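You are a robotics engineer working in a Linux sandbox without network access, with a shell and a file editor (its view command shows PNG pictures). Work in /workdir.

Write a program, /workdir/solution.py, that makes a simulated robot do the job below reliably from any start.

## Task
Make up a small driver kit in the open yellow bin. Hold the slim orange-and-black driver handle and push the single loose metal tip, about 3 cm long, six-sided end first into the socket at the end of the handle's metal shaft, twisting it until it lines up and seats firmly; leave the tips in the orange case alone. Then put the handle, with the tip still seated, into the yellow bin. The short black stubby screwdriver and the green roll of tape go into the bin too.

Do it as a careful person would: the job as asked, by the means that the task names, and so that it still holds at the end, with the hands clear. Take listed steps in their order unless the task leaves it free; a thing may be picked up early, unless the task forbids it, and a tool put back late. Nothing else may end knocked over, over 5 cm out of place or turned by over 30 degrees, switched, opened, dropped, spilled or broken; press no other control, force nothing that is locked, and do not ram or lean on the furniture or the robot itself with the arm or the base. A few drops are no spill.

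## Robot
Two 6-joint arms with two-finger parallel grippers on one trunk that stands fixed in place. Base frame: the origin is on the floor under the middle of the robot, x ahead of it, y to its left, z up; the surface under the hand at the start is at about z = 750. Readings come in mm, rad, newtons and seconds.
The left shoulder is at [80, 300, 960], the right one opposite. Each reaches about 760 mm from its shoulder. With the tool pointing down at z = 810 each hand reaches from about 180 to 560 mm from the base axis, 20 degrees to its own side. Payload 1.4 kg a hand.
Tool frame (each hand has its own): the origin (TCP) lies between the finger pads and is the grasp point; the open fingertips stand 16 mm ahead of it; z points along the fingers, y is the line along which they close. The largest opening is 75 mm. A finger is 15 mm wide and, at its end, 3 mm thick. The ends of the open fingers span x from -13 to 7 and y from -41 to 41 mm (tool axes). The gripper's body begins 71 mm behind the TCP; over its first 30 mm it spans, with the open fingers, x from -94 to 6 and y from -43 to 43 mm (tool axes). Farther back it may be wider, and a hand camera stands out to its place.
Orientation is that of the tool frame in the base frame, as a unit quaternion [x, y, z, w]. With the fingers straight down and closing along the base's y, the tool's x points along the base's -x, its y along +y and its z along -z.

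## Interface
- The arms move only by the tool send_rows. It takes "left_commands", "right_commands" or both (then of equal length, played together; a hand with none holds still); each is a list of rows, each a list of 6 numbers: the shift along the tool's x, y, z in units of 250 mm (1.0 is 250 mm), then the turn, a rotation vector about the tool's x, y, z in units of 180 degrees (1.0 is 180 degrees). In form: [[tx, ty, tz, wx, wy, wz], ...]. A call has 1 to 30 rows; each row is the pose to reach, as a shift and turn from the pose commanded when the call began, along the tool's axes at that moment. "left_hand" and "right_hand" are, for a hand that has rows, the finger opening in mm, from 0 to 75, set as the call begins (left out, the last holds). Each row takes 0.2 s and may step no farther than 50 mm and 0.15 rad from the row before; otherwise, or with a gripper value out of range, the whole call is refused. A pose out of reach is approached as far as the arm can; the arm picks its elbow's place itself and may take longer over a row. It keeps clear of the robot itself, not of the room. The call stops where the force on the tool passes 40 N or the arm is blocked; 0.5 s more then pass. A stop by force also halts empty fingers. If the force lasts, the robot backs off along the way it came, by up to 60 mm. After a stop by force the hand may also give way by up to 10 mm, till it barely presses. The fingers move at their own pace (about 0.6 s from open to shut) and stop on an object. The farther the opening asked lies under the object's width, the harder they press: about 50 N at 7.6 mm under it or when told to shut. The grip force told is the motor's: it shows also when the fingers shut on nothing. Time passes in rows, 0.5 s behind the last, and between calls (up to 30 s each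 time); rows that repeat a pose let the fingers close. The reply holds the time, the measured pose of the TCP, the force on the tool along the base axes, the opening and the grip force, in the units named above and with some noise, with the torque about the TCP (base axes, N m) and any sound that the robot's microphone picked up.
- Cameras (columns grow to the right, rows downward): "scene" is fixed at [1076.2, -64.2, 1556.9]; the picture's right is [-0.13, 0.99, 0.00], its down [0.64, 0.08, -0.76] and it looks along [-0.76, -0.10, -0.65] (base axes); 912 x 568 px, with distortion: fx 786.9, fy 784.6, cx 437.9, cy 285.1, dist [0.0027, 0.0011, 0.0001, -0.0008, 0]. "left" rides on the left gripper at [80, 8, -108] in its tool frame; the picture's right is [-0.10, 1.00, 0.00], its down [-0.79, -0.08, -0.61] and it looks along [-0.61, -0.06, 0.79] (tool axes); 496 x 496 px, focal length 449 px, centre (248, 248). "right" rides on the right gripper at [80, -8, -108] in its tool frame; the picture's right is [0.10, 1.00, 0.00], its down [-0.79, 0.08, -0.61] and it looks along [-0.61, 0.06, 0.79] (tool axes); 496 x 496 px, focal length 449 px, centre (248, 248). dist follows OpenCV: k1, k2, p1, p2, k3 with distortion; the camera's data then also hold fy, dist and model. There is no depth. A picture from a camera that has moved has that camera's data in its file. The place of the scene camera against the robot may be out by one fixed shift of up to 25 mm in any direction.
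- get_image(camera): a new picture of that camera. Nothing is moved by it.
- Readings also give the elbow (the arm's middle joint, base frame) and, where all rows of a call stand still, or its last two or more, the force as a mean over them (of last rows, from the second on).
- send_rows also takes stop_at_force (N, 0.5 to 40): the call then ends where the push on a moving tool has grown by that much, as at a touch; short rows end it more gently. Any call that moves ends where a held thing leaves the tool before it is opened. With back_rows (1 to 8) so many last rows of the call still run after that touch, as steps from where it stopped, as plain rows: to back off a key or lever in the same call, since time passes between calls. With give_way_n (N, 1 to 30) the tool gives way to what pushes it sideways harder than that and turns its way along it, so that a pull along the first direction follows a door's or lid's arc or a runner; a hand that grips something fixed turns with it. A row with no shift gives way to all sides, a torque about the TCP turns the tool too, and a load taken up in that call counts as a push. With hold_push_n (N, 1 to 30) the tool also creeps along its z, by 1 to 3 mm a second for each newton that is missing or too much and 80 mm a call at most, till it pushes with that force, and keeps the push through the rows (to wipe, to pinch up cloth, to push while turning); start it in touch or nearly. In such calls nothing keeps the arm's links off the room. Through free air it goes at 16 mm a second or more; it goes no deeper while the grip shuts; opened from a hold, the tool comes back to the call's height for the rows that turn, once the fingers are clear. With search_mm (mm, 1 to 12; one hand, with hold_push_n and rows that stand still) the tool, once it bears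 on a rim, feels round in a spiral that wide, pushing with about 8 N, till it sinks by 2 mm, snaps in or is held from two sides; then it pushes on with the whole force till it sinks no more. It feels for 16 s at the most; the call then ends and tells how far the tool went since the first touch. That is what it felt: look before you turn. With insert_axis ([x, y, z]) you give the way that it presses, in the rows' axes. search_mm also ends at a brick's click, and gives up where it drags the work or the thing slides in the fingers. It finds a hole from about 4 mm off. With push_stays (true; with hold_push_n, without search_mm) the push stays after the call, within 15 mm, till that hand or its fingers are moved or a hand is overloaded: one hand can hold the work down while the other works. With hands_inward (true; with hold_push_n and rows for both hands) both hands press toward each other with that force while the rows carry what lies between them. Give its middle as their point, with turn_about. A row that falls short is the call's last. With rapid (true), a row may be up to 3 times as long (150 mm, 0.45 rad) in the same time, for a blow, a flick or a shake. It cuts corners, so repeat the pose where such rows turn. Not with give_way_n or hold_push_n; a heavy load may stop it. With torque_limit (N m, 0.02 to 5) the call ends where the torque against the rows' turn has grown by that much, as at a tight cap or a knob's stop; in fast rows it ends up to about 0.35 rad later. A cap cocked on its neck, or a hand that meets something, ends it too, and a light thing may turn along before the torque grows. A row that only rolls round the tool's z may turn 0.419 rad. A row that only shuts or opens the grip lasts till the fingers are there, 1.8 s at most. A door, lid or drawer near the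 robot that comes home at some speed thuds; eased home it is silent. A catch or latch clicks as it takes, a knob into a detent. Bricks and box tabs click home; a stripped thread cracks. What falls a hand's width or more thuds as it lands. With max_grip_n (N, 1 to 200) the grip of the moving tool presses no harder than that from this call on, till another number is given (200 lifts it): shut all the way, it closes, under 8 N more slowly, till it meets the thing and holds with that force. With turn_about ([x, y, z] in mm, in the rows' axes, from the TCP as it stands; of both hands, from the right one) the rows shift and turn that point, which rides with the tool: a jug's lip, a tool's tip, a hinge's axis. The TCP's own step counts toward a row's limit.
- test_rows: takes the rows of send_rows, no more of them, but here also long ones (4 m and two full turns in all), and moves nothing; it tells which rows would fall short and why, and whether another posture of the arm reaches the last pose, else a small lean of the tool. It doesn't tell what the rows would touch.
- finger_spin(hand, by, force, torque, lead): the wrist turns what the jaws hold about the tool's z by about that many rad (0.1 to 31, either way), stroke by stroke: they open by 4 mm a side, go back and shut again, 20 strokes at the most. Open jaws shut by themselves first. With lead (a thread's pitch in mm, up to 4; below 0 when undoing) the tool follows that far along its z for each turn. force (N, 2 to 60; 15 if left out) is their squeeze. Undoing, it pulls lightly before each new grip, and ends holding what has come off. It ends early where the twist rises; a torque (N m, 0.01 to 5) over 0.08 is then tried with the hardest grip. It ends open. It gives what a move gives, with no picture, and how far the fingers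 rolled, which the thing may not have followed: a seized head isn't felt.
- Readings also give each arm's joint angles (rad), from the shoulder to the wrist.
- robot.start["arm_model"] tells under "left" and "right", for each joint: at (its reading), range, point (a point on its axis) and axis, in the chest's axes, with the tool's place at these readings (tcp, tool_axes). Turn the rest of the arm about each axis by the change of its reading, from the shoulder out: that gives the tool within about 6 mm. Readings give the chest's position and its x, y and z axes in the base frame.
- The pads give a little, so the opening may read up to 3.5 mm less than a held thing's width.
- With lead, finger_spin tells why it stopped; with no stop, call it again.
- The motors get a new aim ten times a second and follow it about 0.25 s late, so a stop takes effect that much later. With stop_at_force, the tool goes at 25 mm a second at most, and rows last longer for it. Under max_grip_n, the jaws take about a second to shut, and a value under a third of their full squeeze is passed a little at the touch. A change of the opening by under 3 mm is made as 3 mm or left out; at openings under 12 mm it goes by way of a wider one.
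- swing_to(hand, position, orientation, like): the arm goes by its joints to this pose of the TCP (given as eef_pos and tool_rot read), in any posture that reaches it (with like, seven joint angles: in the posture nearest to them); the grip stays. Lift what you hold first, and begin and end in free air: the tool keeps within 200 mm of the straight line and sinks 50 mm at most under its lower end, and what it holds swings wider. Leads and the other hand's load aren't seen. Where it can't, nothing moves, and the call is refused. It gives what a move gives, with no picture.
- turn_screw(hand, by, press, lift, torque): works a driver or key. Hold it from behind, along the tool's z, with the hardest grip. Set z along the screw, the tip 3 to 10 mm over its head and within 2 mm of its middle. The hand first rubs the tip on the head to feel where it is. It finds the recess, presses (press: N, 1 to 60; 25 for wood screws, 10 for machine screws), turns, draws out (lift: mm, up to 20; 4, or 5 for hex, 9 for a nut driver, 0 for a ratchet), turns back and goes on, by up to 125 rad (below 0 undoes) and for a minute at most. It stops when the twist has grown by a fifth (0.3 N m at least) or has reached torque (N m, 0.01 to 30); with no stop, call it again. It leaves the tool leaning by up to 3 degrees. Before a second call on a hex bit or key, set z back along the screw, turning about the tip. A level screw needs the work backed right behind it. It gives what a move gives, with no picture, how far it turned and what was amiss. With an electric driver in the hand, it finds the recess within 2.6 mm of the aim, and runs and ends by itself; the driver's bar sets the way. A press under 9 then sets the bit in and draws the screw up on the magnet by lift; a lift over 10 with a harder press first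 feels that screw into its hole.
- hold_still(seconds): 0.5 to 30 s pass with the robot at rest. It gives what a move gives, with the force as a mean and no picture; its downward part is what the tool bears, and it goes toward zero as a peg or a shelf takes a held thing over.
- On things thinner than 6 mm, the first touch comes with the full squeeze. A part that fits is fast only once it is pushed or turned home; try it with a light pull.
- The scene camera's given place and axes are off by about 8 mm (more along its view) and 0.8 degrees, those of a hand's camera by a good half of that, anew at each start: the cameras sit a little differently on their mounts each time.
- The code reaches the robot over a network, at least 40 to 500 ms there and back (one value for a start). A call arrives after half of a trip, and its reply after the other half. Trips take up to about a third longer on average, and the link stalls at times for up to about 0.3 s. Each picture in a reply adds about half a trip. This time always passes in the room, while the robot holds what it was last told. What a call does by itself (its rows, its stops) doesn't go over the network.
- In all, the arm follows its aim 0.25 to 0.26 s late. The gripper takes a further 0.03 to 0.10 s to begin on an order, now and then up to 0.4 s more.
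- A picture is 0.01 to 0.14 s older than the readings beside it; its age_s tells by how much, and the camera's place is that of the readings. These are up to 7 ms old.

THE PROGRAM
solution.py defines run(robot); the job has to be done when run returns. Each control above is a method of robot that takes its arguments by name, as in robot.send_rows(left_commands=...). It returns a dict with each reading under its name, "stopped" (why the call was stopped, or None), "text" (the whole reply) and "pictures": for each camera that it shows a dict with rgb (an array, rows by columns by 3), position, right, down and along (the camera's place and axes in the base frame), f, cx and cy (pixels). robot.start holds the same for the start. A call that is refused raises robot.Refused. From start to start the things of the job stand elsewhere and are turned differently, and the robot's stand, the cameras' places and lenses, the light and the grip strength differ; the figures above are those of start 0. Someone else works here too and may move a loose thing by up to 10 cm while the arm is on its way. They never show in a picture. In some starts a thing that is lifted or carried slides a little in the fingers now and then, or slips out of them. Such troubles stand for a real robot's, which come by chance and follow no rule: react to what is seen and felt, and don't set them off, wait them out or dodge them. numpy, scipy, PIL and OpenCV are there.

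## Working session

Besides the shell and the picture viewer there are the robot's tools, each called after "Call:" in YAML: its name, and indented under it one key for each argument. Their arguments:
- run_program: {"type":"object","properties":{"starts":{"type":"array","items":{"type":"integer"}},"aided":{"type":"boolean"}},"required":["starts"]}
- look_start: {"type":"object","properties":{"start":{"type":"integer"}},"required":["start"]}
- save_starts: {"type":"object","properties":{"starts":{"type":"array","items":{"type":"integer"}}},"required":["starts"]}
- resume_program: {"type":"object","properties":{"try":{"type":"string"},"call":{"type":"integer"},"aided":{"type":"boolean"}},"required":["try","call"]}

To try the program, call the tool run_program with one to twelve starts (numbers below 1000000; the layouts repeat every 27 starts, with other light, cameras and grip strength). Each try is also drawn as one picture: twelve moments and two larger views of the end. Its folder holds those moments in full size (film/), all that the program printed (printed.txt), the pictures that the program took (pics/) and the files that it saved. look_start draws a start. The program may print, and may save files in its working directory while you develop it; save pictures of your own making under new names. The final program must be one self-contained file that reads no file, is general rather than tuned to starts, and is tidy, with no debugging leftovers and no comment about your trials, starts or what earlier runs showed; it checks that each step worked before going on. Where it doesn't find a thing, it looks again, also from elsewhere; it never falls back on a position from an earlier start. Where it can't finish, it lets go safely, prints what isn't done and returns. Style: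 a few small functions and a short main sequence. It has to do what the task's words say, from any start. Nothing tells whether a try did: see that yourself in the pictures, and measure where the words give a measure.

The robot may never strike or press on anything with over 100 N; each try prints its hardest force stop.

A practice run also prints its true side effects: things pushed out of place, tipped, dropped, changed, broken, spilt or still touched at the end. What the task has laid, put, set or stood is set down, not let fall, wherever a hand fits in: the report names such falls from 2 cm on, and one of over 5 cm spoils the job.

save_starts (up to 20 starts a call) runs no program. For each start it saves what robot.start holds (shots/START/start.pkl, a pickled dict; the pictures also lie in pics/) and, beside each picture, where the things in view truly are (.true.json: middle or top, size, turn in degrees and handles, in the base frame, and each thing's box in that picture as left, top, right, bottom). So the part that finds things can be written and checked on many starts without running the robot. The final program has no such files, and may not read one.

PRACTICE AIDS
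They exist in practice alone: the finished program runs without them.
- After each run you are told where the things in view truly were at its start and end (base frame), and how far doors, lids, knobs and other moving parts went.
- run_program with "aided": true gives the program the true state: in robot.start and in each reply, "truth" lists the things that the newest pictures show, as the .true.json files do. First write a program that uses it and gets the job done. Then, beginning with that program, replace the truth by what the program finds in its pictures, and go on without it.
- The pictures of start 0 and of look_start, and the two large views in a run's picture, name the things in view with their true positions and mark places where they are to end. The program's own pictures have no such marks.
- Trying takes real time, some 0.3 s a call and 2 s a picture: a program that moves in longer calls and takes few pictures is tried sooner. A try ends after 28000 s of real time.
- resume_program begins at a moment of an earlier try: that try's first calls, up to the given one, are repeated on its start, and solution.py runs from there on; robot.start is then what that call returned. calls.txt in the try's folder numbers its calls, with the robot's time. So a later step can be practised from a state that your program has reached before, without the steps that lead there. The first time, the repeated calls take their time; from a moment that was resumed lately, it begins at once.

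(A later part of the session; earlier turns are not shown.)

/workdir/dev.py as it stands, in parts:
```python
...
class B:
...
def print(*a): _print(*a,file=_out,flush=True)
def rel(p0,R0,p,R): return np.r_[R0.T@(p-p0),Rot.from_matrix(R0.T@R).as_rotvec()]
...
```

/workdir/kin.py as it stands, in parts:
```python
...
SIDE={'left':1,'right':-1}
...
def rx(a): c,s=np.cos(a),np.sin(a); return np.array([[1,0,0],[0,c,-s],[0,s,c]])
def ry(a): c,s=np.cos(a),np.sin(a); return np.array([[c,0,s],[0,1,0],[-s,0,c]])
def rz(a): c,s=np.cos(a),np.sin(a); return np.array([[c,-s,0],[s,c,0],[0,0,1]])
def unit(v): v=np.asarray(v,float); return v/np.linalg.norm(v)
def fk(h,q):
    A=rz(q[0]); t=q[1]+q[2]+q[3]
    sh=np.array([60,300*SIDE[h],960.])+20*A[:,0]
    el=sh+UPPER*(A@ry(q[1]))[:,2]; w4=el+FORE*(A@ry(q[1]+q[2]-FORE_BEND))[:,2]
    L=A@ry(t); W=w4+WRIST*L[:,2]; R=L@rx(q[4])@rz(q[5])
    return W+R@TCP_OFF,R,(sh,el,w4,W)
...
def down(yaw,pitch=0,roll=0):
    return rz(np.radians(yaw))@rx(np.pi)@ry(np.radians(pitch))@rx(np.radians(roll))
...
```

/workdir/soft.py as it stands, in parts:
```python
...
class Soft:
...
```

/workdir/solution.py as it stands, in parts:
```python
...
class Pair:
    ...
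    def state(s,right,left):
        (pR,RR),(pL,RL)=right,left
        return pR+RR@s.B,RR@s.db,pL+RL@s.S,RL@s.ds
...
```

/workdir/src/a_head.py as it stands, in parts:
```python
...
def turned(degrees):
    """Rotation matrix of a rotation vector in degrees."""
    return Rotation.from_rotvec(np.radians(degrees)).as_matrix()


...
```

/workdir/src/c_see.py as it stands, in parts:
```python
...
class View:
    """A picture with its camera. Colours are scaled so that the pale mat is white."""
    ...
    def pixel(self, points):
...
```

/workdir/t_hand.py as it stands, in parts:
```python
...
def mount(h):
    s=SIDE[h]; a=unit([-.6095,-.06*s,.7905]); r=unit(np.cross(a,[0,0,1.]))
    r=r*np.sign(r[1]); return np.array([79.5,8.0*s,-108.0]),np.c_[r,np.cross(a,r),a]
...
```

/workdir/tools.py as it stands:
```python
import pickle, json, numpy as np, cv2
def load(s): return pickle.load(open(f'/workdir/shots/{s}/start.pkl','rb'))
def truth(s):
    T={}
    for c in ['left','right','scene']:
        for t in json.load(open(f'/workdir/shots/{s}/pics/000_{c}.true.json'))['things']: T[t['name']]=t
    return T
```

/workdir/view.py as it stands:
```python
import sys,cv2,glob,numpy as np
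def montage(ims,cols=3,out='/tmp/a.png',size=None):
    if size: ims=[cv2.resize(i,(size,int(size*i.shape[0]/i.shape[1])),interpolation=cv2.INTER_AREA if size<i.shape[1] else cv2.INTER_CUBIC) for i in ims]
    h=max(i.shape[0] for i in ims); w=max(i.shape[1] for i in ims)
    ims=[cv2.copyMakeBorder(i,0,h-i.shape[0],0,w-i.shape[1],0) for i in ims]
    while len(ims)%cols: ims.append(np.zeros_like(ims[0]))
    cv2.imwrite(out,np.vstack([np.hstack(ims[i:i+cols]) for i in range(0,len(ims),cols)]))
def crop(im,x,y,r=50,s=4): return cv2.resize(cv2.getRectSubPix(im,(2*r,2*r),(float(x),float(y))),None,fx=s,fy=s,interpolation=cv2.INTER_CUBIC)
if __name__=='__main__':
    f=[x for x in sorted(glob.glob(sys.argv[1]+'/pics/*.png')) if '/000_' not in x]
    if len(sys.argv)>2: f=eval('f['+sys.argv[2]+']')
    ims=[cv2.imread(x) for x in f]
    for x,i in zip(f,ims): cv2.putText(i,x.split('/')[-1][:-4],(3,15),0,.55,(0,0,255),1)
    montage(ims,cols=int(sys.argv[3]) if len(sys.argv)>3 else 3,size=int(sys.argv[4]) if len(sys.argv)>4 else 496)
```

View /tmp/a.png

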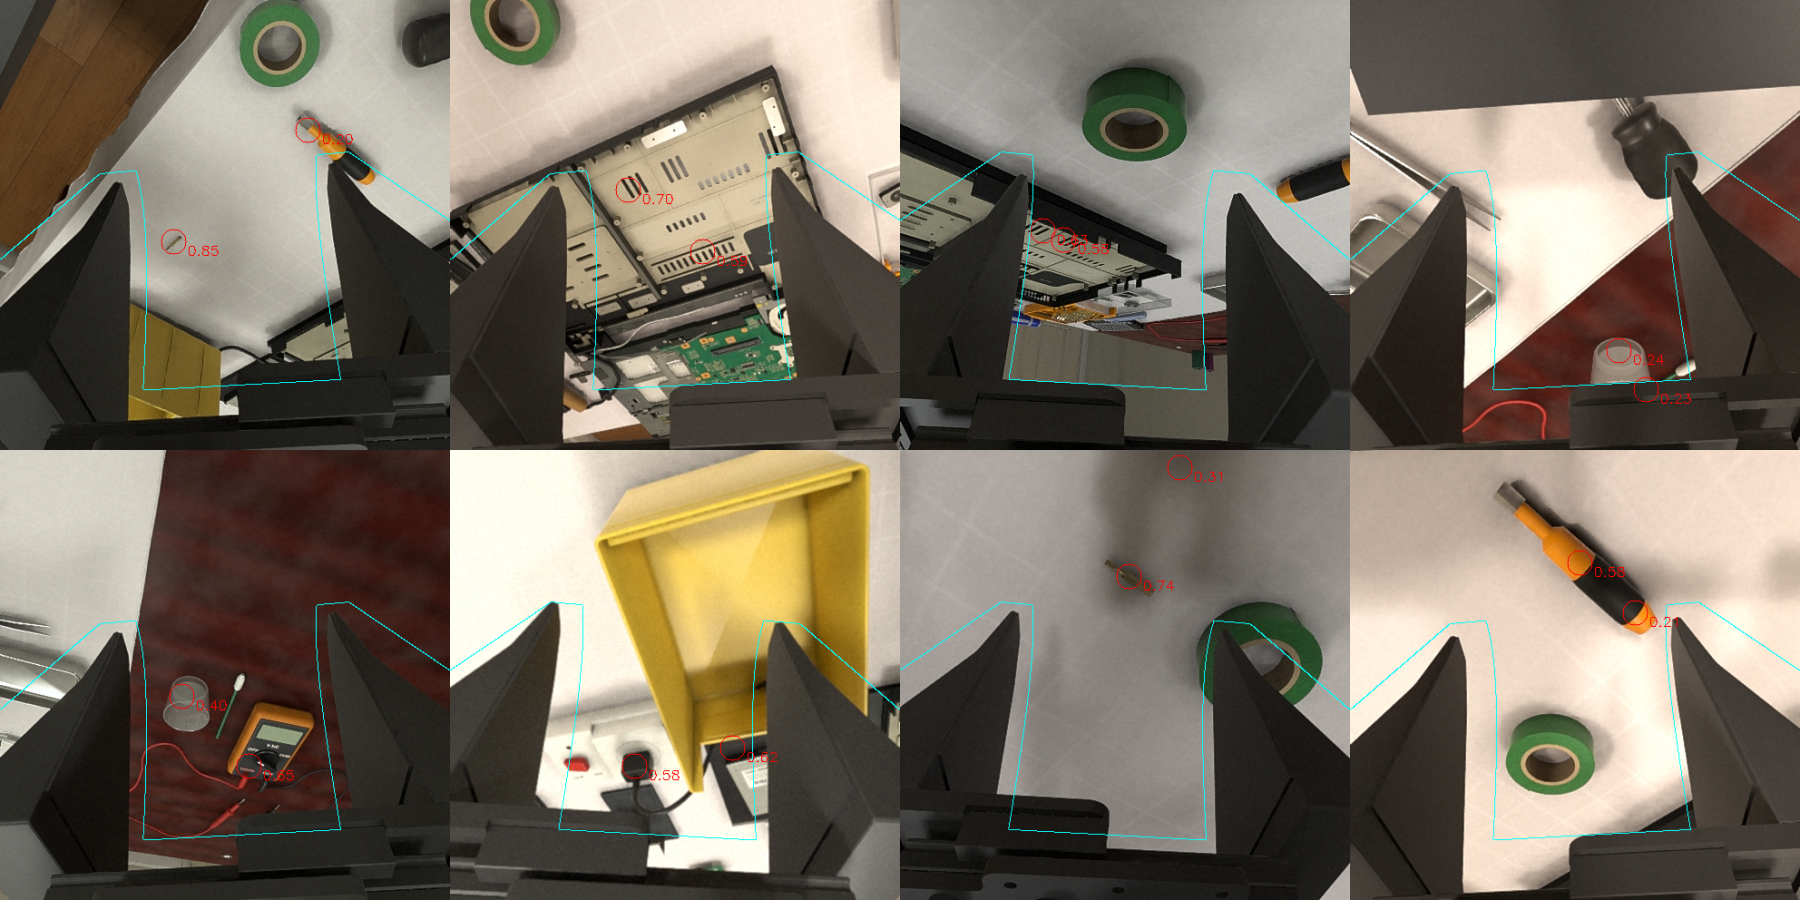

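```bash
cd /workdir; ls runs runs/016_start0; for r in 015 016; do echo == $r; f=$(ls runs/${r}_start0/*.py 2>/dev/null | head -1); [ -n "$f" ] && tail -42 $f | awk '/^def run/{p=1} p'; done; cat runs/016_start0/out.txt | grep -v '^    e' | cut -c1-170 | head -60; cat show.sh cv.py
```

```text
runs:
003_start0
004_start0
005_start0
006_start0
007_start0
008_start0
009_start0
010_start0
011_start0
012_start0
013_start0
014_start0
015_start0
016_start0
017_start0
018_start0
019_start1
019_start10
019_start13
019_start22
019_start6

runs/016_start0:
calls.txt
film
film.png
log.pkl
out.txt
pics
printed.txt
solution.py
== 015
def run(robot):
    J=Job(robot); b=J.b; h='right'; J.P.bc=rx(np.radians(5))@[0,1.,0]
    p,R=b.pose(h); b.go(h,p+R@[9,2,0],R)
    J.look(); J.A=Soft(b); J.frames(); J.place([-5,0,0],[0,0,0],tol=1,n=3); J.look(); J.frames()
    J.place([-1.5,0,0],[0,0,0],tol=.6); J.pics()
    k0=([-1.5,0,0],[0,0,0],[0,0,0]); k1=([0.5,0,0],[0,0,0],[0,0,0]); k2=([0,0,0],[0,0,0],[1.5,0,0])
    J.press(between(k0,k1,3)+between(k1,k2,5),'touch'); J.pics(); sounds(b)
    last=k2
    for f in (3,5,8,12,16,20):
        d,w=J.where(); k=([d[0],0,0],[0,0,0],[f,0,0])
        J.A.bias['right']+=.5*(J.target(d,[0,0,0])-J.A.q('right')); J.A.bias['left']+=.5*(J.qL-J.A.q('left'))
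        J.press(between(last,k,8),'push %d'%f); last=k; sounds(b); J.pics()
    k=([d[0]-8,0,0],[0,0,0],[0,0,0]); J.press(between(last,k,12),'relax'); J.pics()
    last=k; k=([d[0]-12,0,0],[0,0,0],[-2,0,0]); J.press(between(last,k,6),'pull'); J.pics()
    b.save()
== 016
def run(robot):
    J=Job(robot); b=J.b; h='right'; J.P.bc=rx(np.radians(5))@[0,1.,0]
    p,R=b.pose(h); b.go(h,p+R@[9,2,0],R)
    J.look(); J.A=Soft(b); J.frames(); T=10; J.place([-5,0,-1],[0,T,0],tol=1,n=3); J.look(); J.frames()
    J.place([-1.5,0,-1.],[0,T,0],tol=.6); 
    k0=([-1.5,0,-1.],[0,T,0],[0,0,0]); k1=([0.5,0,-1.],[0,T,0],[0,0,0]); k2=([0,0,-1.],[0,T,0],[1.5,0,0])
    J.press(between(k0,k1,3)+between(k1,k2,5),'touch'); J.pics()
    k3=([0.3,0,0],[0,T,0],[1.5,0,1.2])
    J.press(between(k2,k3,8),'slide'); J.pics()
    k4=([0.5,0,0],[0,0,0],[1.5,0,.5])
    J.press(between(k3,k4,10),'upright'); J.pics(); sounds(b)
    last=k4
    for f in (3,5,8,12,16):
        d,w=J.where(); k=([d[0],0,0],[0,0,0],[f,0,0])
        J.A.bias['right']+=.5*(J.target(d,[0,0,0])-J.A.q('right')); J.A.bias['left']+=.5*(J.qL-J.A.q('left'))
        J.press(between(last,k,8),'push %d'%f); last=k; sounds(b); J.pics()
    k=([d[0]-8,0,0],[0,0,0],[0,0,0]); J.press(between(last,k,12),'relax'); J.pics()
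    b.save()
right t 53.6 err [-0.33 -0.36 -2.81] [-0.38  0.34 -0.18] None [1.8, 3.7, 0.4] 3.1
 own socket 0.76 [5.16 3.91] hole 0.91 2.1 -7.5 [ 51.39  -0.45 -12.24] [-0.94  0.    0.34]
 own bit 0.82 [2.28] end 0.95 [16.    0.2  13.99] [-1.    0.01 -0.  ]
 shaft 0.88 [4.81 3.75] end 0.86
 bit 0.66 [2.11] end 0.89 -3.2
 shaft 0.85 [4.98 3.87] end 0.89
 bit 0.67 [2.09] end 0.88 -1.6
LOOK 53.6 [10.58 -2.9   1.49] [8.25 1.55 0.34] F [-0.98 -3.33  2.25] [-3.84  1.91 -1.49] 3.1 None
place 58.5 d [-4.28  3.46  1.49] w [-0.51 10.1  -0.03] left moved [ 0.15 -0.09  0.1 ] F [-2.56 -1.52  2.97] [-2.38  0.88 -1.65] 3.1
place 61.0 d [-5.79  0.77 -1.05] w [-0.11 10.06 -0.08] left moved [ 0.22 -0.03  0.04] F [-2.33 -0.27  3.68] [-3.17  1.11 -1.48] 3.1
 shaft 0.67 [5.05 3.89] end 0.86
 bit 0.89 [2.14] end 0.82 -1.4
LOOK 61.0 [ 6.43 -1.69  1.92] [ -0.05 -10.53   0.16] F [-2.93 -0.28  3.21] [-2.87  1.11 -2.01] 3.1 None
place 64.4 d [-2.02 -0.94 -1.27] w [0.1  9.76 0.01] left moved [ 0.08 -0.04  0.05] F [-3.45 -2.22  7.02] [-3.7   0.56 -1.14] 3.1
place 66.8 d [-1.82 -0.42 -0.72] w [ 0.06 10.03  0.01] left moved [ 0.15 -0.09  0.1 ] F [-3.66 -2.48  6.71] [-1.73  0.54 -1.53] 3.1
touch 69.3 d [2.79 1.4  0.32] w [ 0.64 10.77 -0.29] left moved [-0.9   0.07 -1.24] F [-0.14  0.23  1.67] [-0.49 -0.01 -1.31] 3.1
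slide 72.5 d [3.12 0.75 1.06] w [ 0.65 10.34 -0.43] left moved [-0.82  0.7  -1.77] F [-1.37 -0.46  0.48] [ 0.76 -0.04 -0.4 ] 3.1
upright 76.2 d [5.55 1.43 1.93] w [ 0.41  1.17 -0.49] left moved [-0.8  0.6 -1.3] F [-2.45 -1.47  3.5 ] [-0.93  0.87 -0.65] 3.1
push 3 79.5 d [10.18  1.83  1.78] w [ 0.22  0.43 -0.55] left moved [-1.22  0.98 -0.37] F [-3.58 -1.67  4.32] [-4.11  2.5  -2.87] 3.1
push 5 82.8 d [12.96  2.29  1.49] w [ 0.21  0.21 -0.06] left moved [0.14 0.68 0.09] F [-6.76 -0.61  4.45] [ 3.4   0.64 -0.82] 3.1
push 8 86.1 d [14.77  2.9   1.3 ] w [0.2  0.27 0.  ] left moved [-0.13  1.04  0.4 ] F [-8.16  0.57  1.94] [11.44 -1.25  1.81] 3.1
push 12 89.4 d [17.27  2.62  0.8 ] w [-0.15  0.34 -0.17] left moved [-0.67  0.85  0.93] F [-13.4    0.5    3.45] [12.09 -0.26  0.44] 3.1
push 16 92.7 d [19.96  2.25  0.72] w [-0.03  0.19  0.01] left moved [-0.18 -0.05  0.39] F [-17.39  -0.33   3.91] [12.99  1.   -1.45] 3.1
relax 96.8 d [5.98 2.32 1.78] w [-0.02 -1.87  0.78] left moved [ 4.43  0.53 -0.72] F [1.65 3.92 0.97] [ 3.39 -0.46  0.68] 3.1
grep -v "^ own\|^ coarse\|^ shaft\|^ bit\|^ corner\|^    e" runs/$1/out.txt | cut -c1-220; python3 cv.py runs/$1 "$2"; python3 -c "
import cv2; a=cv2.imread('/tmp/a.png'); k=min(1,1800/a.shape[1]); cv2.imwrite('/tmp/a.png',cv2.resize(a,None,fx=k,fy=k,interpolation=cv2.INTER_AREA))"
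import sys; from view import *
d=sys.argv[1]; sl=sys.argv[2] if len(sys.argv)>2 else ':'
R=eval("[x for x in sorted(glob.glob(d+'/pics/*_right.png')) if '/000_' not in x]["+sl+"]"); L=eval("[x for x in sorted(glob.glob(d+'/pics/*_left.png')) if '/000_' not in x]["+sl+"]")
montage([crop(cv2.imread(x),245,160,50,3) for x in R]+[crop(cv2.imread(x),235,70,50,3) for x in L],len(R))
```

```bash
cd /workdir; cat > /tmp/e.py <<'E'
import sys; sys.path.insert(0,'/workdir')
from t_hand import *
np.set_printoptions(precision=3,suppress=True,linewidth=200)
M={h:[] for h in SIDE}; C=[]
for s in range(40):
    st=load(s); C.append(st['chest position'])
    for h in SIDE:
        pc=st['pictures'][h]; p,R=np.array(st[h+'_eef_pos']),Rotation.from_quat(st[h+'_tool_rot']).as_matrix()
        A=R.T@np.c_[pc['right'],pc['down'],pc['along']]
        M[h].append([*R.T@(pc['position']-p),*np.degrees(Rotation.from_matrix(mount(h)[1].T@A).as_rotvec()),pc['f'],pc['cx'],pc['cy'],*p])
for h in SIDE: print(h,np.mean(M[h],0),'\n',np.std(M[h],0))
print(np.ptp(C,axis=0)); print(st.keys(), pc.keys())
E
python /tmp/e.py; grep -h -o "out of reach.\{0,260\}" -r runs/019_start22/*.txt | head -3; python - <<'E'
import pickle
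L=pickle.load(open('/workdir/runs/019_start22/log.pkl','rb'))
for h,rep,st in L:
    if 'reach' in st['text']: print(st['text'][:700]); print(st.keys())
E
python - <<'E'
import sys; sys.path.insert(0,'/workdir')
from tools import *
from view import montage
ims=[]
for s in (0,22):
    im=cv2.cvtColor(load(s)['pictures']['scene']['rgb'],cv2.COLOR_RGB2BGR); im=(255*(im/255.)**.6).astype(np.uint8)
    p=load(s)['pictures']['scene']; A=np.c_[p['right'],p['down'],p['along']]
    px=lambda X:(lambda u:(int(u[0]/u[2]*p['f']+p['cx']),int(u[1]/u[2]*p['f']+p['cy'])))((np.array(X)-p['position'])@A)
    for z in (830,880):
        c=[(-110,-380,z),(130,-380,z),(130,380,z),(-110,380,z)]
        for a,b in zip(c,c[1:]+c[:1]): cv2.line(im,px(a),px(b),(0,0,255) if z>850 else (0,255,0))
    ims.append(im)
montage(ims,2)
E
```

```text
left [  79.77     7.817 -108.015    0.007    0.002   -0.016  449.4    248.     248.     397.513  299.84   886.07 ] 
 [0.609 0.49  0.44  0.069 0.068 0.084 0.    0.    0.    1.535 1.635 1.455]
right [  79.804   -7.887 -107.617    0.016    0.004    0.024  449.4    248.     248.     336.175 -300.487  884.705] 
 [ 0.662  0.587  0.186  0.079  0.066  0.074  0.     0.     0.    42.854  1.524  0.499]
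[0.6 0.3 0.2]
dict_keys(['stopped', 'text', 't', 'left_eef_pos', 'left_tool_rot', 'left_contact_force', 'left_moment', 'left_finger_gap', 'left_finger_force', 'left_joint angles', 'left_elbow', 'right_eef_pos', 'right_tool_rot', 'right_contact_force', 'right_moment', 'right_finger_gap', 'right_finger_force', 'right_joint angles', 'right_elbow', 'chest position', 'chest axes', 'pictures', 'arm_model']) dict_keys(['position', 'right', 'down', 'along', 'f', 'cx', 'cy', 'age_s', 'rgb'])
t: 20.6
left_eef_pos: [227.6, 294.9, 853.8]
left_tool_rot: [0.024, 1.0, 0.003, -0.006]
left_contact_force: [3.4, -1.4, 0.0]
left_moment: [0.06, 0.06, 0.02]
left_finger_gap: 74.9
left_finger_force: 0.1
left_joint angles: [0.04, -0.084, 0.0, 2.433, 0.805, 1.578, -0.007]
left_elbow: [58.0, 300.0, 1223.0]
left hand out of reach, approached as far as the arm can: row 15 (row 15: the arm would meet the robot's body; short by 8.0 mm and 0.017 rad)
right_eef_pos: [289.8, -299.0, 983.2]
right_tool_rot: [-0.002, 1.0, -0.002, 0.002]
right_contact_force: [2.8, -0.3, 0.8]
right_moment: [-0.04, 0.03, 0.02]
right_finger_gap: 74.9
right_finger_force: 0.0
right_joint angles: [0.007, 0.003, 0.0, 1.81, 1.325, 
dict_keys(['stopped', 'text', 't', 'left_eef_pos', 'left_tool_rot', 'left_contact_force', 'left_moment', 'left_finger_gap', 'left_finger_force', 'left_joint angles', 'left_elbow', 'left hand out of reach, approached as far as the arm can', 'right_eef_pos', 'right_tool_rot', 'right_contact_force', 'right_moment', 'right_finger_gap', 'right_finger_force', 'right_joint angles', 'right_elbow', "left joints allow a turn about the tool's z of", 'chest position', 'chest axes', 'truth', 'pictures'])
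t: 46.7
left_eef_pos: [296.5, 299.3, 975.8]
left_tool_rot: [0.004, 1.0, 0.001, -0.003]
left_contact_force: [3.2, -0.8, 0.8]
left_moment: [-0.02, -0.03, 0.0]
left_finger_gap: 74.9
left_finger_force: 0.1
left_joint angles: [0.005, 0.037, 0.0, 1.805, 1.306, 1.573, -0.003]
left_elbow: [89.9, 300.0, 1224.2]
right_eef_pos: [339.4, 204.3, 882.4]
right_tool_rot: [-0.493, 0.832, 0.126, 0.221]
right_contact_force: [-6.2, -11.0, -0.9]
right_moment: [-0.05, -0.02, -0.04]
right_finger_gap: 74.9
right_finger_force: 0.1
right_joint angles: [1.066, 1.019, 0.0, 0.733, 0.874, 1.58, -0.003]
right_elbow: [178.0, -85.8, 1098.0]
right hand out of reach, approached as far as the arm can: row 12 (row 12: the arm wo
dict_keys(['stopped', 'text', 't', 'left_eef_pos', 'left_tool_rot', 'left_contact_force', 'left_moment', 'left_finger_gap', 'left_finger_force', 'left_joint angles', 'left_elbow', 'right_eef_pos', 'right_tool_rot', 'right_contact_force', 'right_moment', 'right_finger_gap', 'right_finger_force', 'right_joint angles', 'right_elbow', 'right hand out of reach, approached as far as the arm can', "right joints allow a turn about the tool's z of", 'chest position', 'chest axes', 'truth', 'pictures'])
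t: 48.2
left_eef_pos: [296.4, 299.3, 975.7]
left_tool_rot: [0.004, 1.0, 0.001, -0.003]
left_contact_force: [2.8, -0.4, 1.4]
left_moment: [0.01, 0.02, -0.03]
left_finger_gap: 74.9
left_finger_force: 0.0
left_joint angles: [0.005, 0.037, 0.0, 1.805, 1.306, 1.573, -0.003]
left_elbow: [89.9, 300.0, 1224.2]
right_eef_pos: [338.0, 198.9, 877.6]
right_tool_rot: [-0.494, 0.836, 0.121, 0.209]
right_contact_force: [-4.1, -7.7, -1.4]
right_moment: [0.03, -0.01, 0.03]
right_finger_gap: 74.9
right_finger_force: 0.0
right_joint angles: [1.063, 1.025, 0.0, 0.731, 0.897, 1.574, -0.003]
right_elbow: [179.1, -85.0, 1097.0]
right hand out of reach, approached as far as the arm can: row 1 (row 1: the arm would 
dict_keys(['stopped', 'text', 't', 'left_eef_pos', 'left_tool_rot', 'left_contact_force', 'left_moment', 'left_finger_gap', 'left_finger_force', 'left_joint angles', 'left_elbow', 'right_eef_pos', 'right_tool_rot', 'right_contact_force', 'right_moment', 'right_finger_gap', 'right_finger_force', 'right_joint angles', 'right_elbow', 'right hand out of reach, approached as far as the arm can', "right joints allow a turn about the tool's z of", 'chest position', 'chest axes', 'truth', 'pictures'])
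```

View /tmp/a.png

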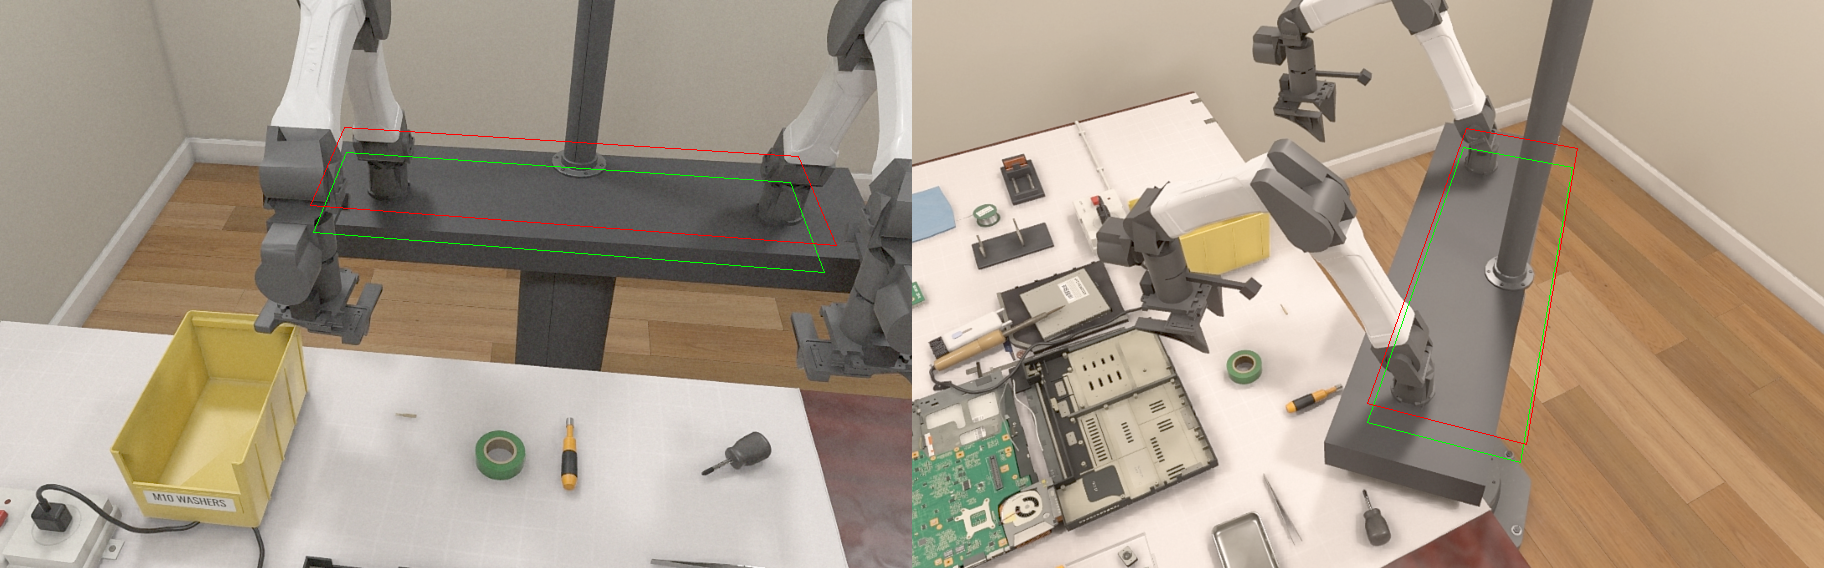

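```bash
cd /workdir; cat > /tmp/e.py <<'E'
import sys; sys.path.insert(0,'/workdir')
from t_hand import *
np.set_printoptions(precision=0,suppress=True,linewidth=200)
def V(s): p=load(s)['pictures']['scene']; return View(p,p['position'],np.c_[p['right'],p['down'],p['along']])
a,b,c,d=V(0),V(22),V(6),V(10)
def res(x):
    f,k,w,t,u=x
    r=[b.pixel(np.array([f,w,t]))-[413,441],b.pixel(np.array([k,w,t]))-[569,489],b.pixel(np.array([f,-w,t]))-[532,124],b.pixel(np.array([f,w,u]))-[413,464],a.pixel(np.array([k,w,t]))-[849,169],
       c.pixel(np.array([f,w,t]))-np.array([457,91])*1.52,c.pixel(np.array([f,w,u]))-np.array([455,109])*1.52,d.pixel(np.array([f,-w,t]))-np.array([136,92])*1.52,d.pixel(np.array([f,w,t]))-np.array([448,176])*1.52]
    return np.concatenate(r).astype(float)
s=optimize.least_squares(res,[170,-50,420,880,840],diff_step=1e-2); print(s.x,s.fun)
im=cv2.cvtColor(load(22)['pictures']['scene']['rgb'],cv2.COLOR_RGB2BGR); im=(255*(im/255.)**.6).astype(np.uint8)
from view import *
im2=cv2.cvtColor(load(10)['pictures']['scene']['rgb'],cv2.COLOR_RGB2BGR); im2=(255*(im2/255.)**.6).astype(np.uint8)
montage([crop(im,270,275,100,4),crop(im,395,80,80,5)],2)
E
python /tmp/e.py
```

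```text
[180. -66. 457. 883. 823.] [ -6.  -6.   6.  -9.   7. -19.  -5.  -7.   6.   4.  24.   4.  19.  10. 117.  -6.  12.  29.]
```

View /tmp/a.png

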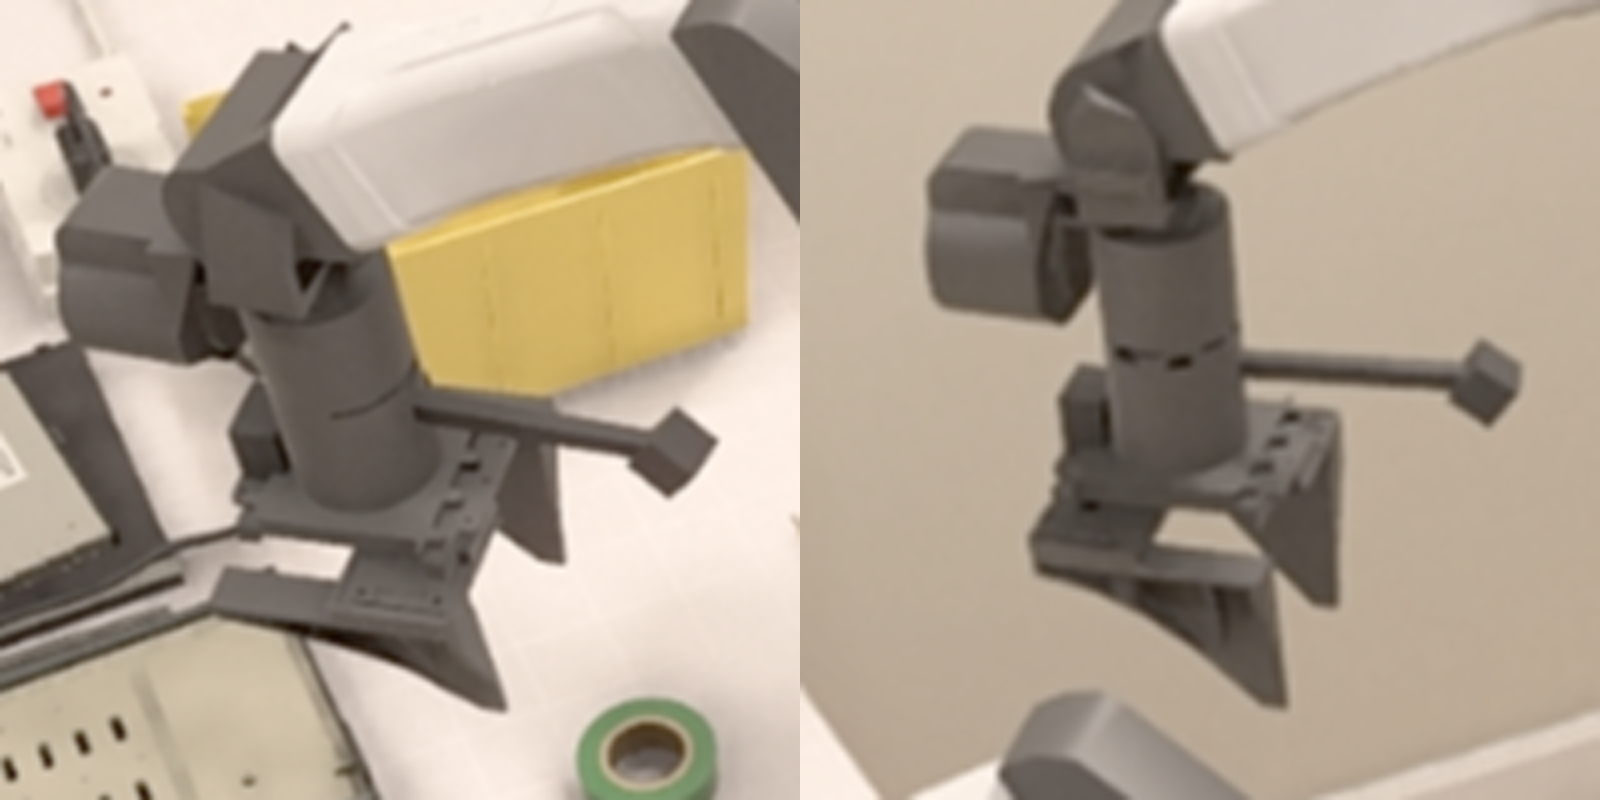

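```bash
cd /workdir; cat > src/b_arm.py <<'E'
# ---------------------------------------------------------------- the arms

UPPER_ARM, FOREARM, FOREARM_BEND, WRIST = 264.0, 252.2, 0.240, 74.2
TCP_OFFSET = np.array([43.95, 0, 166.08])
LOWEST = np.array([-2.58, -1.536, FOREARM_BEND + 0.15, -1.536, -1.536, -2.059])
HIGHEST = np.array([2.58, 2.059, 3.054, 1.536, 1.536, 2.059])
STIFFNESS = np.array([80, 80, 80, 10, 10, 10]) * 1000.0  # N mm per rad
STICTION = np.array([0.004, 0.014, 0.005, 0.007, 0.008, 0.008])  # rad


def base(hand):
    return np.array([60, 300 * SIDE[hand], 960.0])


def chain(hand, q):
    """A point on each joint's axis, these axes, and the tool's orientation."""
    turret = rz(q[0])
    shoulder = base(hand) + 20 * turret[:, 0]
    elbow = shoulder + UPPER_ARM * (turret @ ry(q[1]))[:, 2]
    knuckle = elbow + FOREARM * (turret @ ry(q[1] + q[2] - FOREARM_BEND))[:, 2]
    link = turret @ ry(q[1] + q[2] + q[3])
    wrist, R = knuckle + WRIST * link[:, 2], link @ rx(q[4]) @ rz(q[5])
    return [base(hand), shoulder, elbow, knuckle, wrist, wrist], [UP, *3 * [turret[:, 1]], link[:, 0], R[:, 2]], R


def forward(hand, q):
    points, _, R = chain(hand, q)
    return points[-1] + R @ TCP_OFFSET, R


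def inverse(hand, pose):
    wrist = pose[0] - pose[1] @ TCP_OFFSET - base(hand)
    turret = np.arctan2(wrist[1], wrist[0])
    M = rz(-turret) @ pose[1]
    pitch = np.arctan2(M[0, 2], M[2, 2]) % (2 * np.pi)
    r, z = np.hypot(*wrist[:2]) - 20 - WRIST * np.sin(pitch), wrist[2] - WRIST * np.cos(pitch)
    bend = np.arccos(np.clip((r * r + z * z - UPPER_ARM ** 2 - FOREARM ** 2) / (2 * UPPER_ARM * FOREARM), -1, 1))
    shoulder = np.arctan2(r, z) - np.arctan2(FOREARM * np.sin(bend), UPPER_ARM + FOREARM * np.cos(bend))
    elbow = bend + FOREARM_BEND
    return np.array([turret, shoulder, elbow, pitch - shoulder - elbow, -np.arcsin(M[1, 2]), np.arctan2(M[1, 0], M[1, 1])])


def slack(hand, pose):
    """How far the joints stay from their limits at a pose, in rad; below zero out of reach."""
    q = inverse(hand, pose)
    return min((q - LOWEST).min(), (HIGHEST - q).min())


def lean(hand, q, point, force):
    """How far the soft joints must be sent past q to press with a force at a point."""
    points, axes, _ = chain(hand, q)
    return np.cross(axes, point - np.array(points)) @ force / STIFFNESS


def leaned_out(hand, pose, degrees):
    """The pose with the fingers swung away from the arm's base."""
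    return pose[0], turned(unit(np.cross(pose[0] - base(hand), UP)) * degrees) @ pose[1]


def column(hand, pose, top):
    """Poses straight up from a pose to a height, leaning out where the arm could not reach otherwise."""
    poses, degrees = [pose], 0
    for z in np.linspace(pose[0][2], top, int(np.ceil(max(top - pose[0][2], 0) / 30)) + 1)[1:]:
        upright = np.append(pose[0][:2], z), pose[1]
        while degrees < 60 and slack(hand, leaned_out(hand, upright, degrees)) < 0.08:
            degrees += 2
        poses.append(leaned_out(hand, upright, degrees))
    return poses


def waypoints(hand, stations):
    """Joint positions from the first station through the others, close enough together to be rows."""
    path = []
    for a, b in zip(stations, stations[1:]):
        (p, R), (p1, R1) = forward(hand, a), forward(hand, b)
        turn = Rotation.from_matrix(R.T @ R1).magnitude()
        rows = max(np.linalg.norm(p1 - p) / 35, turn / 0.11, abs(b - a).max() / 0.09, abs(b - a)[:3].max() / 0.065)
        path += list(np.linspace(a, b, int(rows) + 2)[1:])
    return path


class Arms:
    """Moves the arms by their joints, and learns by how much these trail their commands."""

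    def __init__(self, robot):
        self.robot, self.state, self.heard = robot, robot.start, ""
        self.aim = {hand: self.joints(hand) for hand in SIDE}
        self.trail = {hand: np.zeros(6) for hand in SIDE}

    def pose(self, hand):
        return np.array(self.state[f"{hand}_eef_pos"]), Rotation.from_quat(self.state[f"{hand}_tool_rot"]).as_matrix()

    def joints(self, hand):
        return inverse(hand, self.pose(hand))

    def gap(self, hand):
        return self.state[f"{hand}_finger_gap"]

    def commands(self, paths):
        rows = {}
        for hand, path in paths.items():
            p0, R0 = forward(hand, self.command[hand])
        return rows
E
cat > /tmp/e.py <<'E'
for f in ('a_head','b_arm'): exec(open(f'/workdir/src/{f}.py').read())
for pitch in (30,20,10,0,-10,-20,-30,-40):
    o=[]
    for r in range(160,700,40):
        zs=[z for z in range(766,1100,5) if slack('left',(np.array([60+r,300,z]),down(180,pitch)))>.08]
        o.append(f'{max(zs)}' if zs else '-')
    print(pitch,*[x.rjust(5) for x in o])
print(' ',*[str(r).rjust(5) for r in range(160,700,40)])
E
python /tmp/e.py
cat > exp.py <<'E'
def run(robot):
    b=B(robot); A=Soft(b); h='left'
    def test(tag,*poses):
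        p0,R0,_=fk(h,A.aim[h]); rows=[rel(p0,R0,np.array(p,float),R) for p,R in poses]
        r=robot.test_rows(left_commands=[[float(v) for v in np.r_[x[:3]/250,x[3:]/np.pi]] for x in rows]); print(tag,{k:v for k,v in r.items() if k not in('truth','text')} if tag=='a' else '',r['text'][:400])
    test('a',([400,300,830],down(180)))
    test('a',([400,300,830],down(180)),([220,291,766],down(225,-20)))
    for pitch in (0,10,20,30): test(('handle',pitch),([320,300,800],down(225,pitch)),([220,291,766],down(225,pitch)),([220,291,820],down(225,pitch)))
    for pitch in (0,10,20,30): test(('stubby',pitch),([300,560,850],down(230,pitch)),([60,600,850],down(303,pitch)),([59,498,766],down(303,pitch)),([59,498,820],down(303,pitch)))
    for x in (290,270,250): test(('x',x),([400,100,766],down(180)),([x,100,766],down(180)))
    for y in (580,560,540): test(('y',y),([300,560,850],down(230)),([60,650,766],down(270)),([60,y,766],down(270)))
E
cat kin.py dev.py soft.py exp.py > solution.py
```

```text
30   931   916   896   861   811     -     -     -     -     -     -     -     -     -
20   956   946   936   916   886   841     -     -     -     -     -     -     -     -
10   981   981   976   961   946   916   871   791     -     -     -     -     -     -
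0  1006  1011  1011  1006   996   976   946   906   811     -     -     -     -     -
-10  1031  1046  1051  1051  1046  1031  1011   981   931   821     -     -     -     -
-20  1066  1081  1091  1096  1096  1086  1071  1046  1011   946   836     -     -     -
-30  1096  1096  1096  1096  1096  1096  1096  1096  1076  1026   956   851     -     -
-40  1096  1096  1096  1096  1096  1096  1096  1096  1096  1091  1041   971   861     -
    160   200   240   280   320   360   400   440   480   520   560   600   640   680
```

Call:
run_program:
  starts: [22]
  aided: true

```text
start 22: the program ran to its end; ended at 5 s after 16 calls; force stops 0; side effects: none; picture: runs/020_start22/film.png
truly, at the start (base frame, mm): bit handle middle [226.0, 297.0, 759.0], turned -45.0 degrees; parts bin middle [555.0, 21.0, 816.0], turned 136.0 degrees; insulating tape middle [366.0, 272.0, 759.0], turned 56.0 degrees; stubby screwdriver middle [73.0, 477.0, 766.0], turned -57.0 degrees; laptop bottom shell middle [529.0, 434.0, 775.0], turned 135.0 degrees; T10 star bit middle [350.0, 117.0, 752.0], turned -45.0 degrees; laptop display middle [550.0, 435.0, 758.0], turned 135.0 degrees; tweezers middle [214.0, 505.0, 754.0], turned 135.0 degrees; tweezers leg middle [211.0, 498.0, 754.0], turned to -0.0 degrees (shut 0.0, open 6.0); soldering iron cord middle [713.0, 251.0, 778.0]; white aerial wire middle [670.0, 473.0, 762.0]; display hinge rail middle [711.0, 336.0, 754.0], turned -138.0 degrees; steel parts dish middle [233.0, 587.0, 759.0], turned 131.0 degrees; disc drive tray middle [733.0, 233.0, 764.0], slid to 0.0 (shut 0.0, open 95.0); laptop speaker middle [396.0, 641.0, 756.0], turned 150.0 degrees; grey aerial wire middle [698.0, 491.0,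 769.0]
truly, at the end (base frame, mm): bit handle middle [226.0, 297.0, 759.0], turned -45.0 degrees; parts bin middle [555.0, 21.0, 816.0], turned 136.0 degrees; insulating tape middle [366.0, 272.0, 759.0], turned 56.0 degrees; stubby screwdriver middle [73.0, 477.0, 766.0], turned -57.0 degrees; laptop bottom shell middle [529.0, 434.0, 775.0], turned 135.0 degrees; T10 star bit middle [350.0, 117.0, 752.0], turned -45.0 degrees; laptop display middle [550.0, 435.0, 758.0], turned 135.0 degrees; tweezers middle [214.0, 505.0, 754.0], turned 135.0 degrees; tweezers leg middle [211.0, 498.0, 754.0], turned to -0.0 degrees (shut 0.0, open 6.0); soldering iron cord middle [713.0, 251.0, 778.0]; white aerial wire middle [670.0, 473.0, 762.0]; display hinge rail middle [711.0, 336.0, 754.0], turned -138.0 degrees; steel parts dish middle [233.0, 587.0, 759.0], turned 131.0 degrees; disc drive tray middle [733.0, 233.0, 764.0], slid to 0.0 (shut 0.0, open 95.0); laptop speaker middle [396.0, 641.0, 756.0], turned 150.0 degrees; grey aerial wire middle [698.0, 491.0, 769.0]
truly, parts that move: tweezers leg turns from 0 (shut) to 6 (open) degrees: -0 at the start, -0 to -0 on the way, -0 at the end; disc drive tray slides from 0 (shut) to 95 (open) mm: 0 at the start, 0 to 0 on the way, 0 at the end
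```

```bash
cd /workdir; cat runs/020*/out.txt
```

```text
a {'stopped': None, 'every row is in reach': '', 'pictures': {}} every row is in reach
a {'stopped': None, 'left hand would fall short': "row 2 (row 2: the arm would meet the robot's body; short by 44.0 mm and 0.192 rad; no clear posture reaches the last pose from here; it does with the tool turned by [-0.192, 0.192, 0.0] rad about the base axes)", 'pictures': {}} left hand would fall short: row 2 (row 2: the arm would meet the robot's body; short by 44.0 mm and 0.192 rad; no clear posture reaches the last pose from here; it does with the tool turned by [-0.192, 0.192, 0.0] rad about the base axes)
('handle', 0)  every row is in reach
('handle', 10)  every row is in reach
('handle', 20)  every row is in reach
('handle', 30)  every row is in reach
('stubby', 0)  every row is in reach
('stubby', 10)  every row is in reach
('stubby', 20)  every row is in reach
('stubby', 30)  left hand would fall short: row 1, 2 (row 1: joint 4 at its end (1 is at the shoulder); short by 41.0 mm and 0.14 rad; another posture of the arm reaches the last pose)
('x', 290)  every row is in reach
('x', 270)  every row is in reach
('x', 250)  every row is in reach
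('y', 580)  every row is in reach
('y', 560)  every row is in reach
('y', 540)  every row is in reach
```

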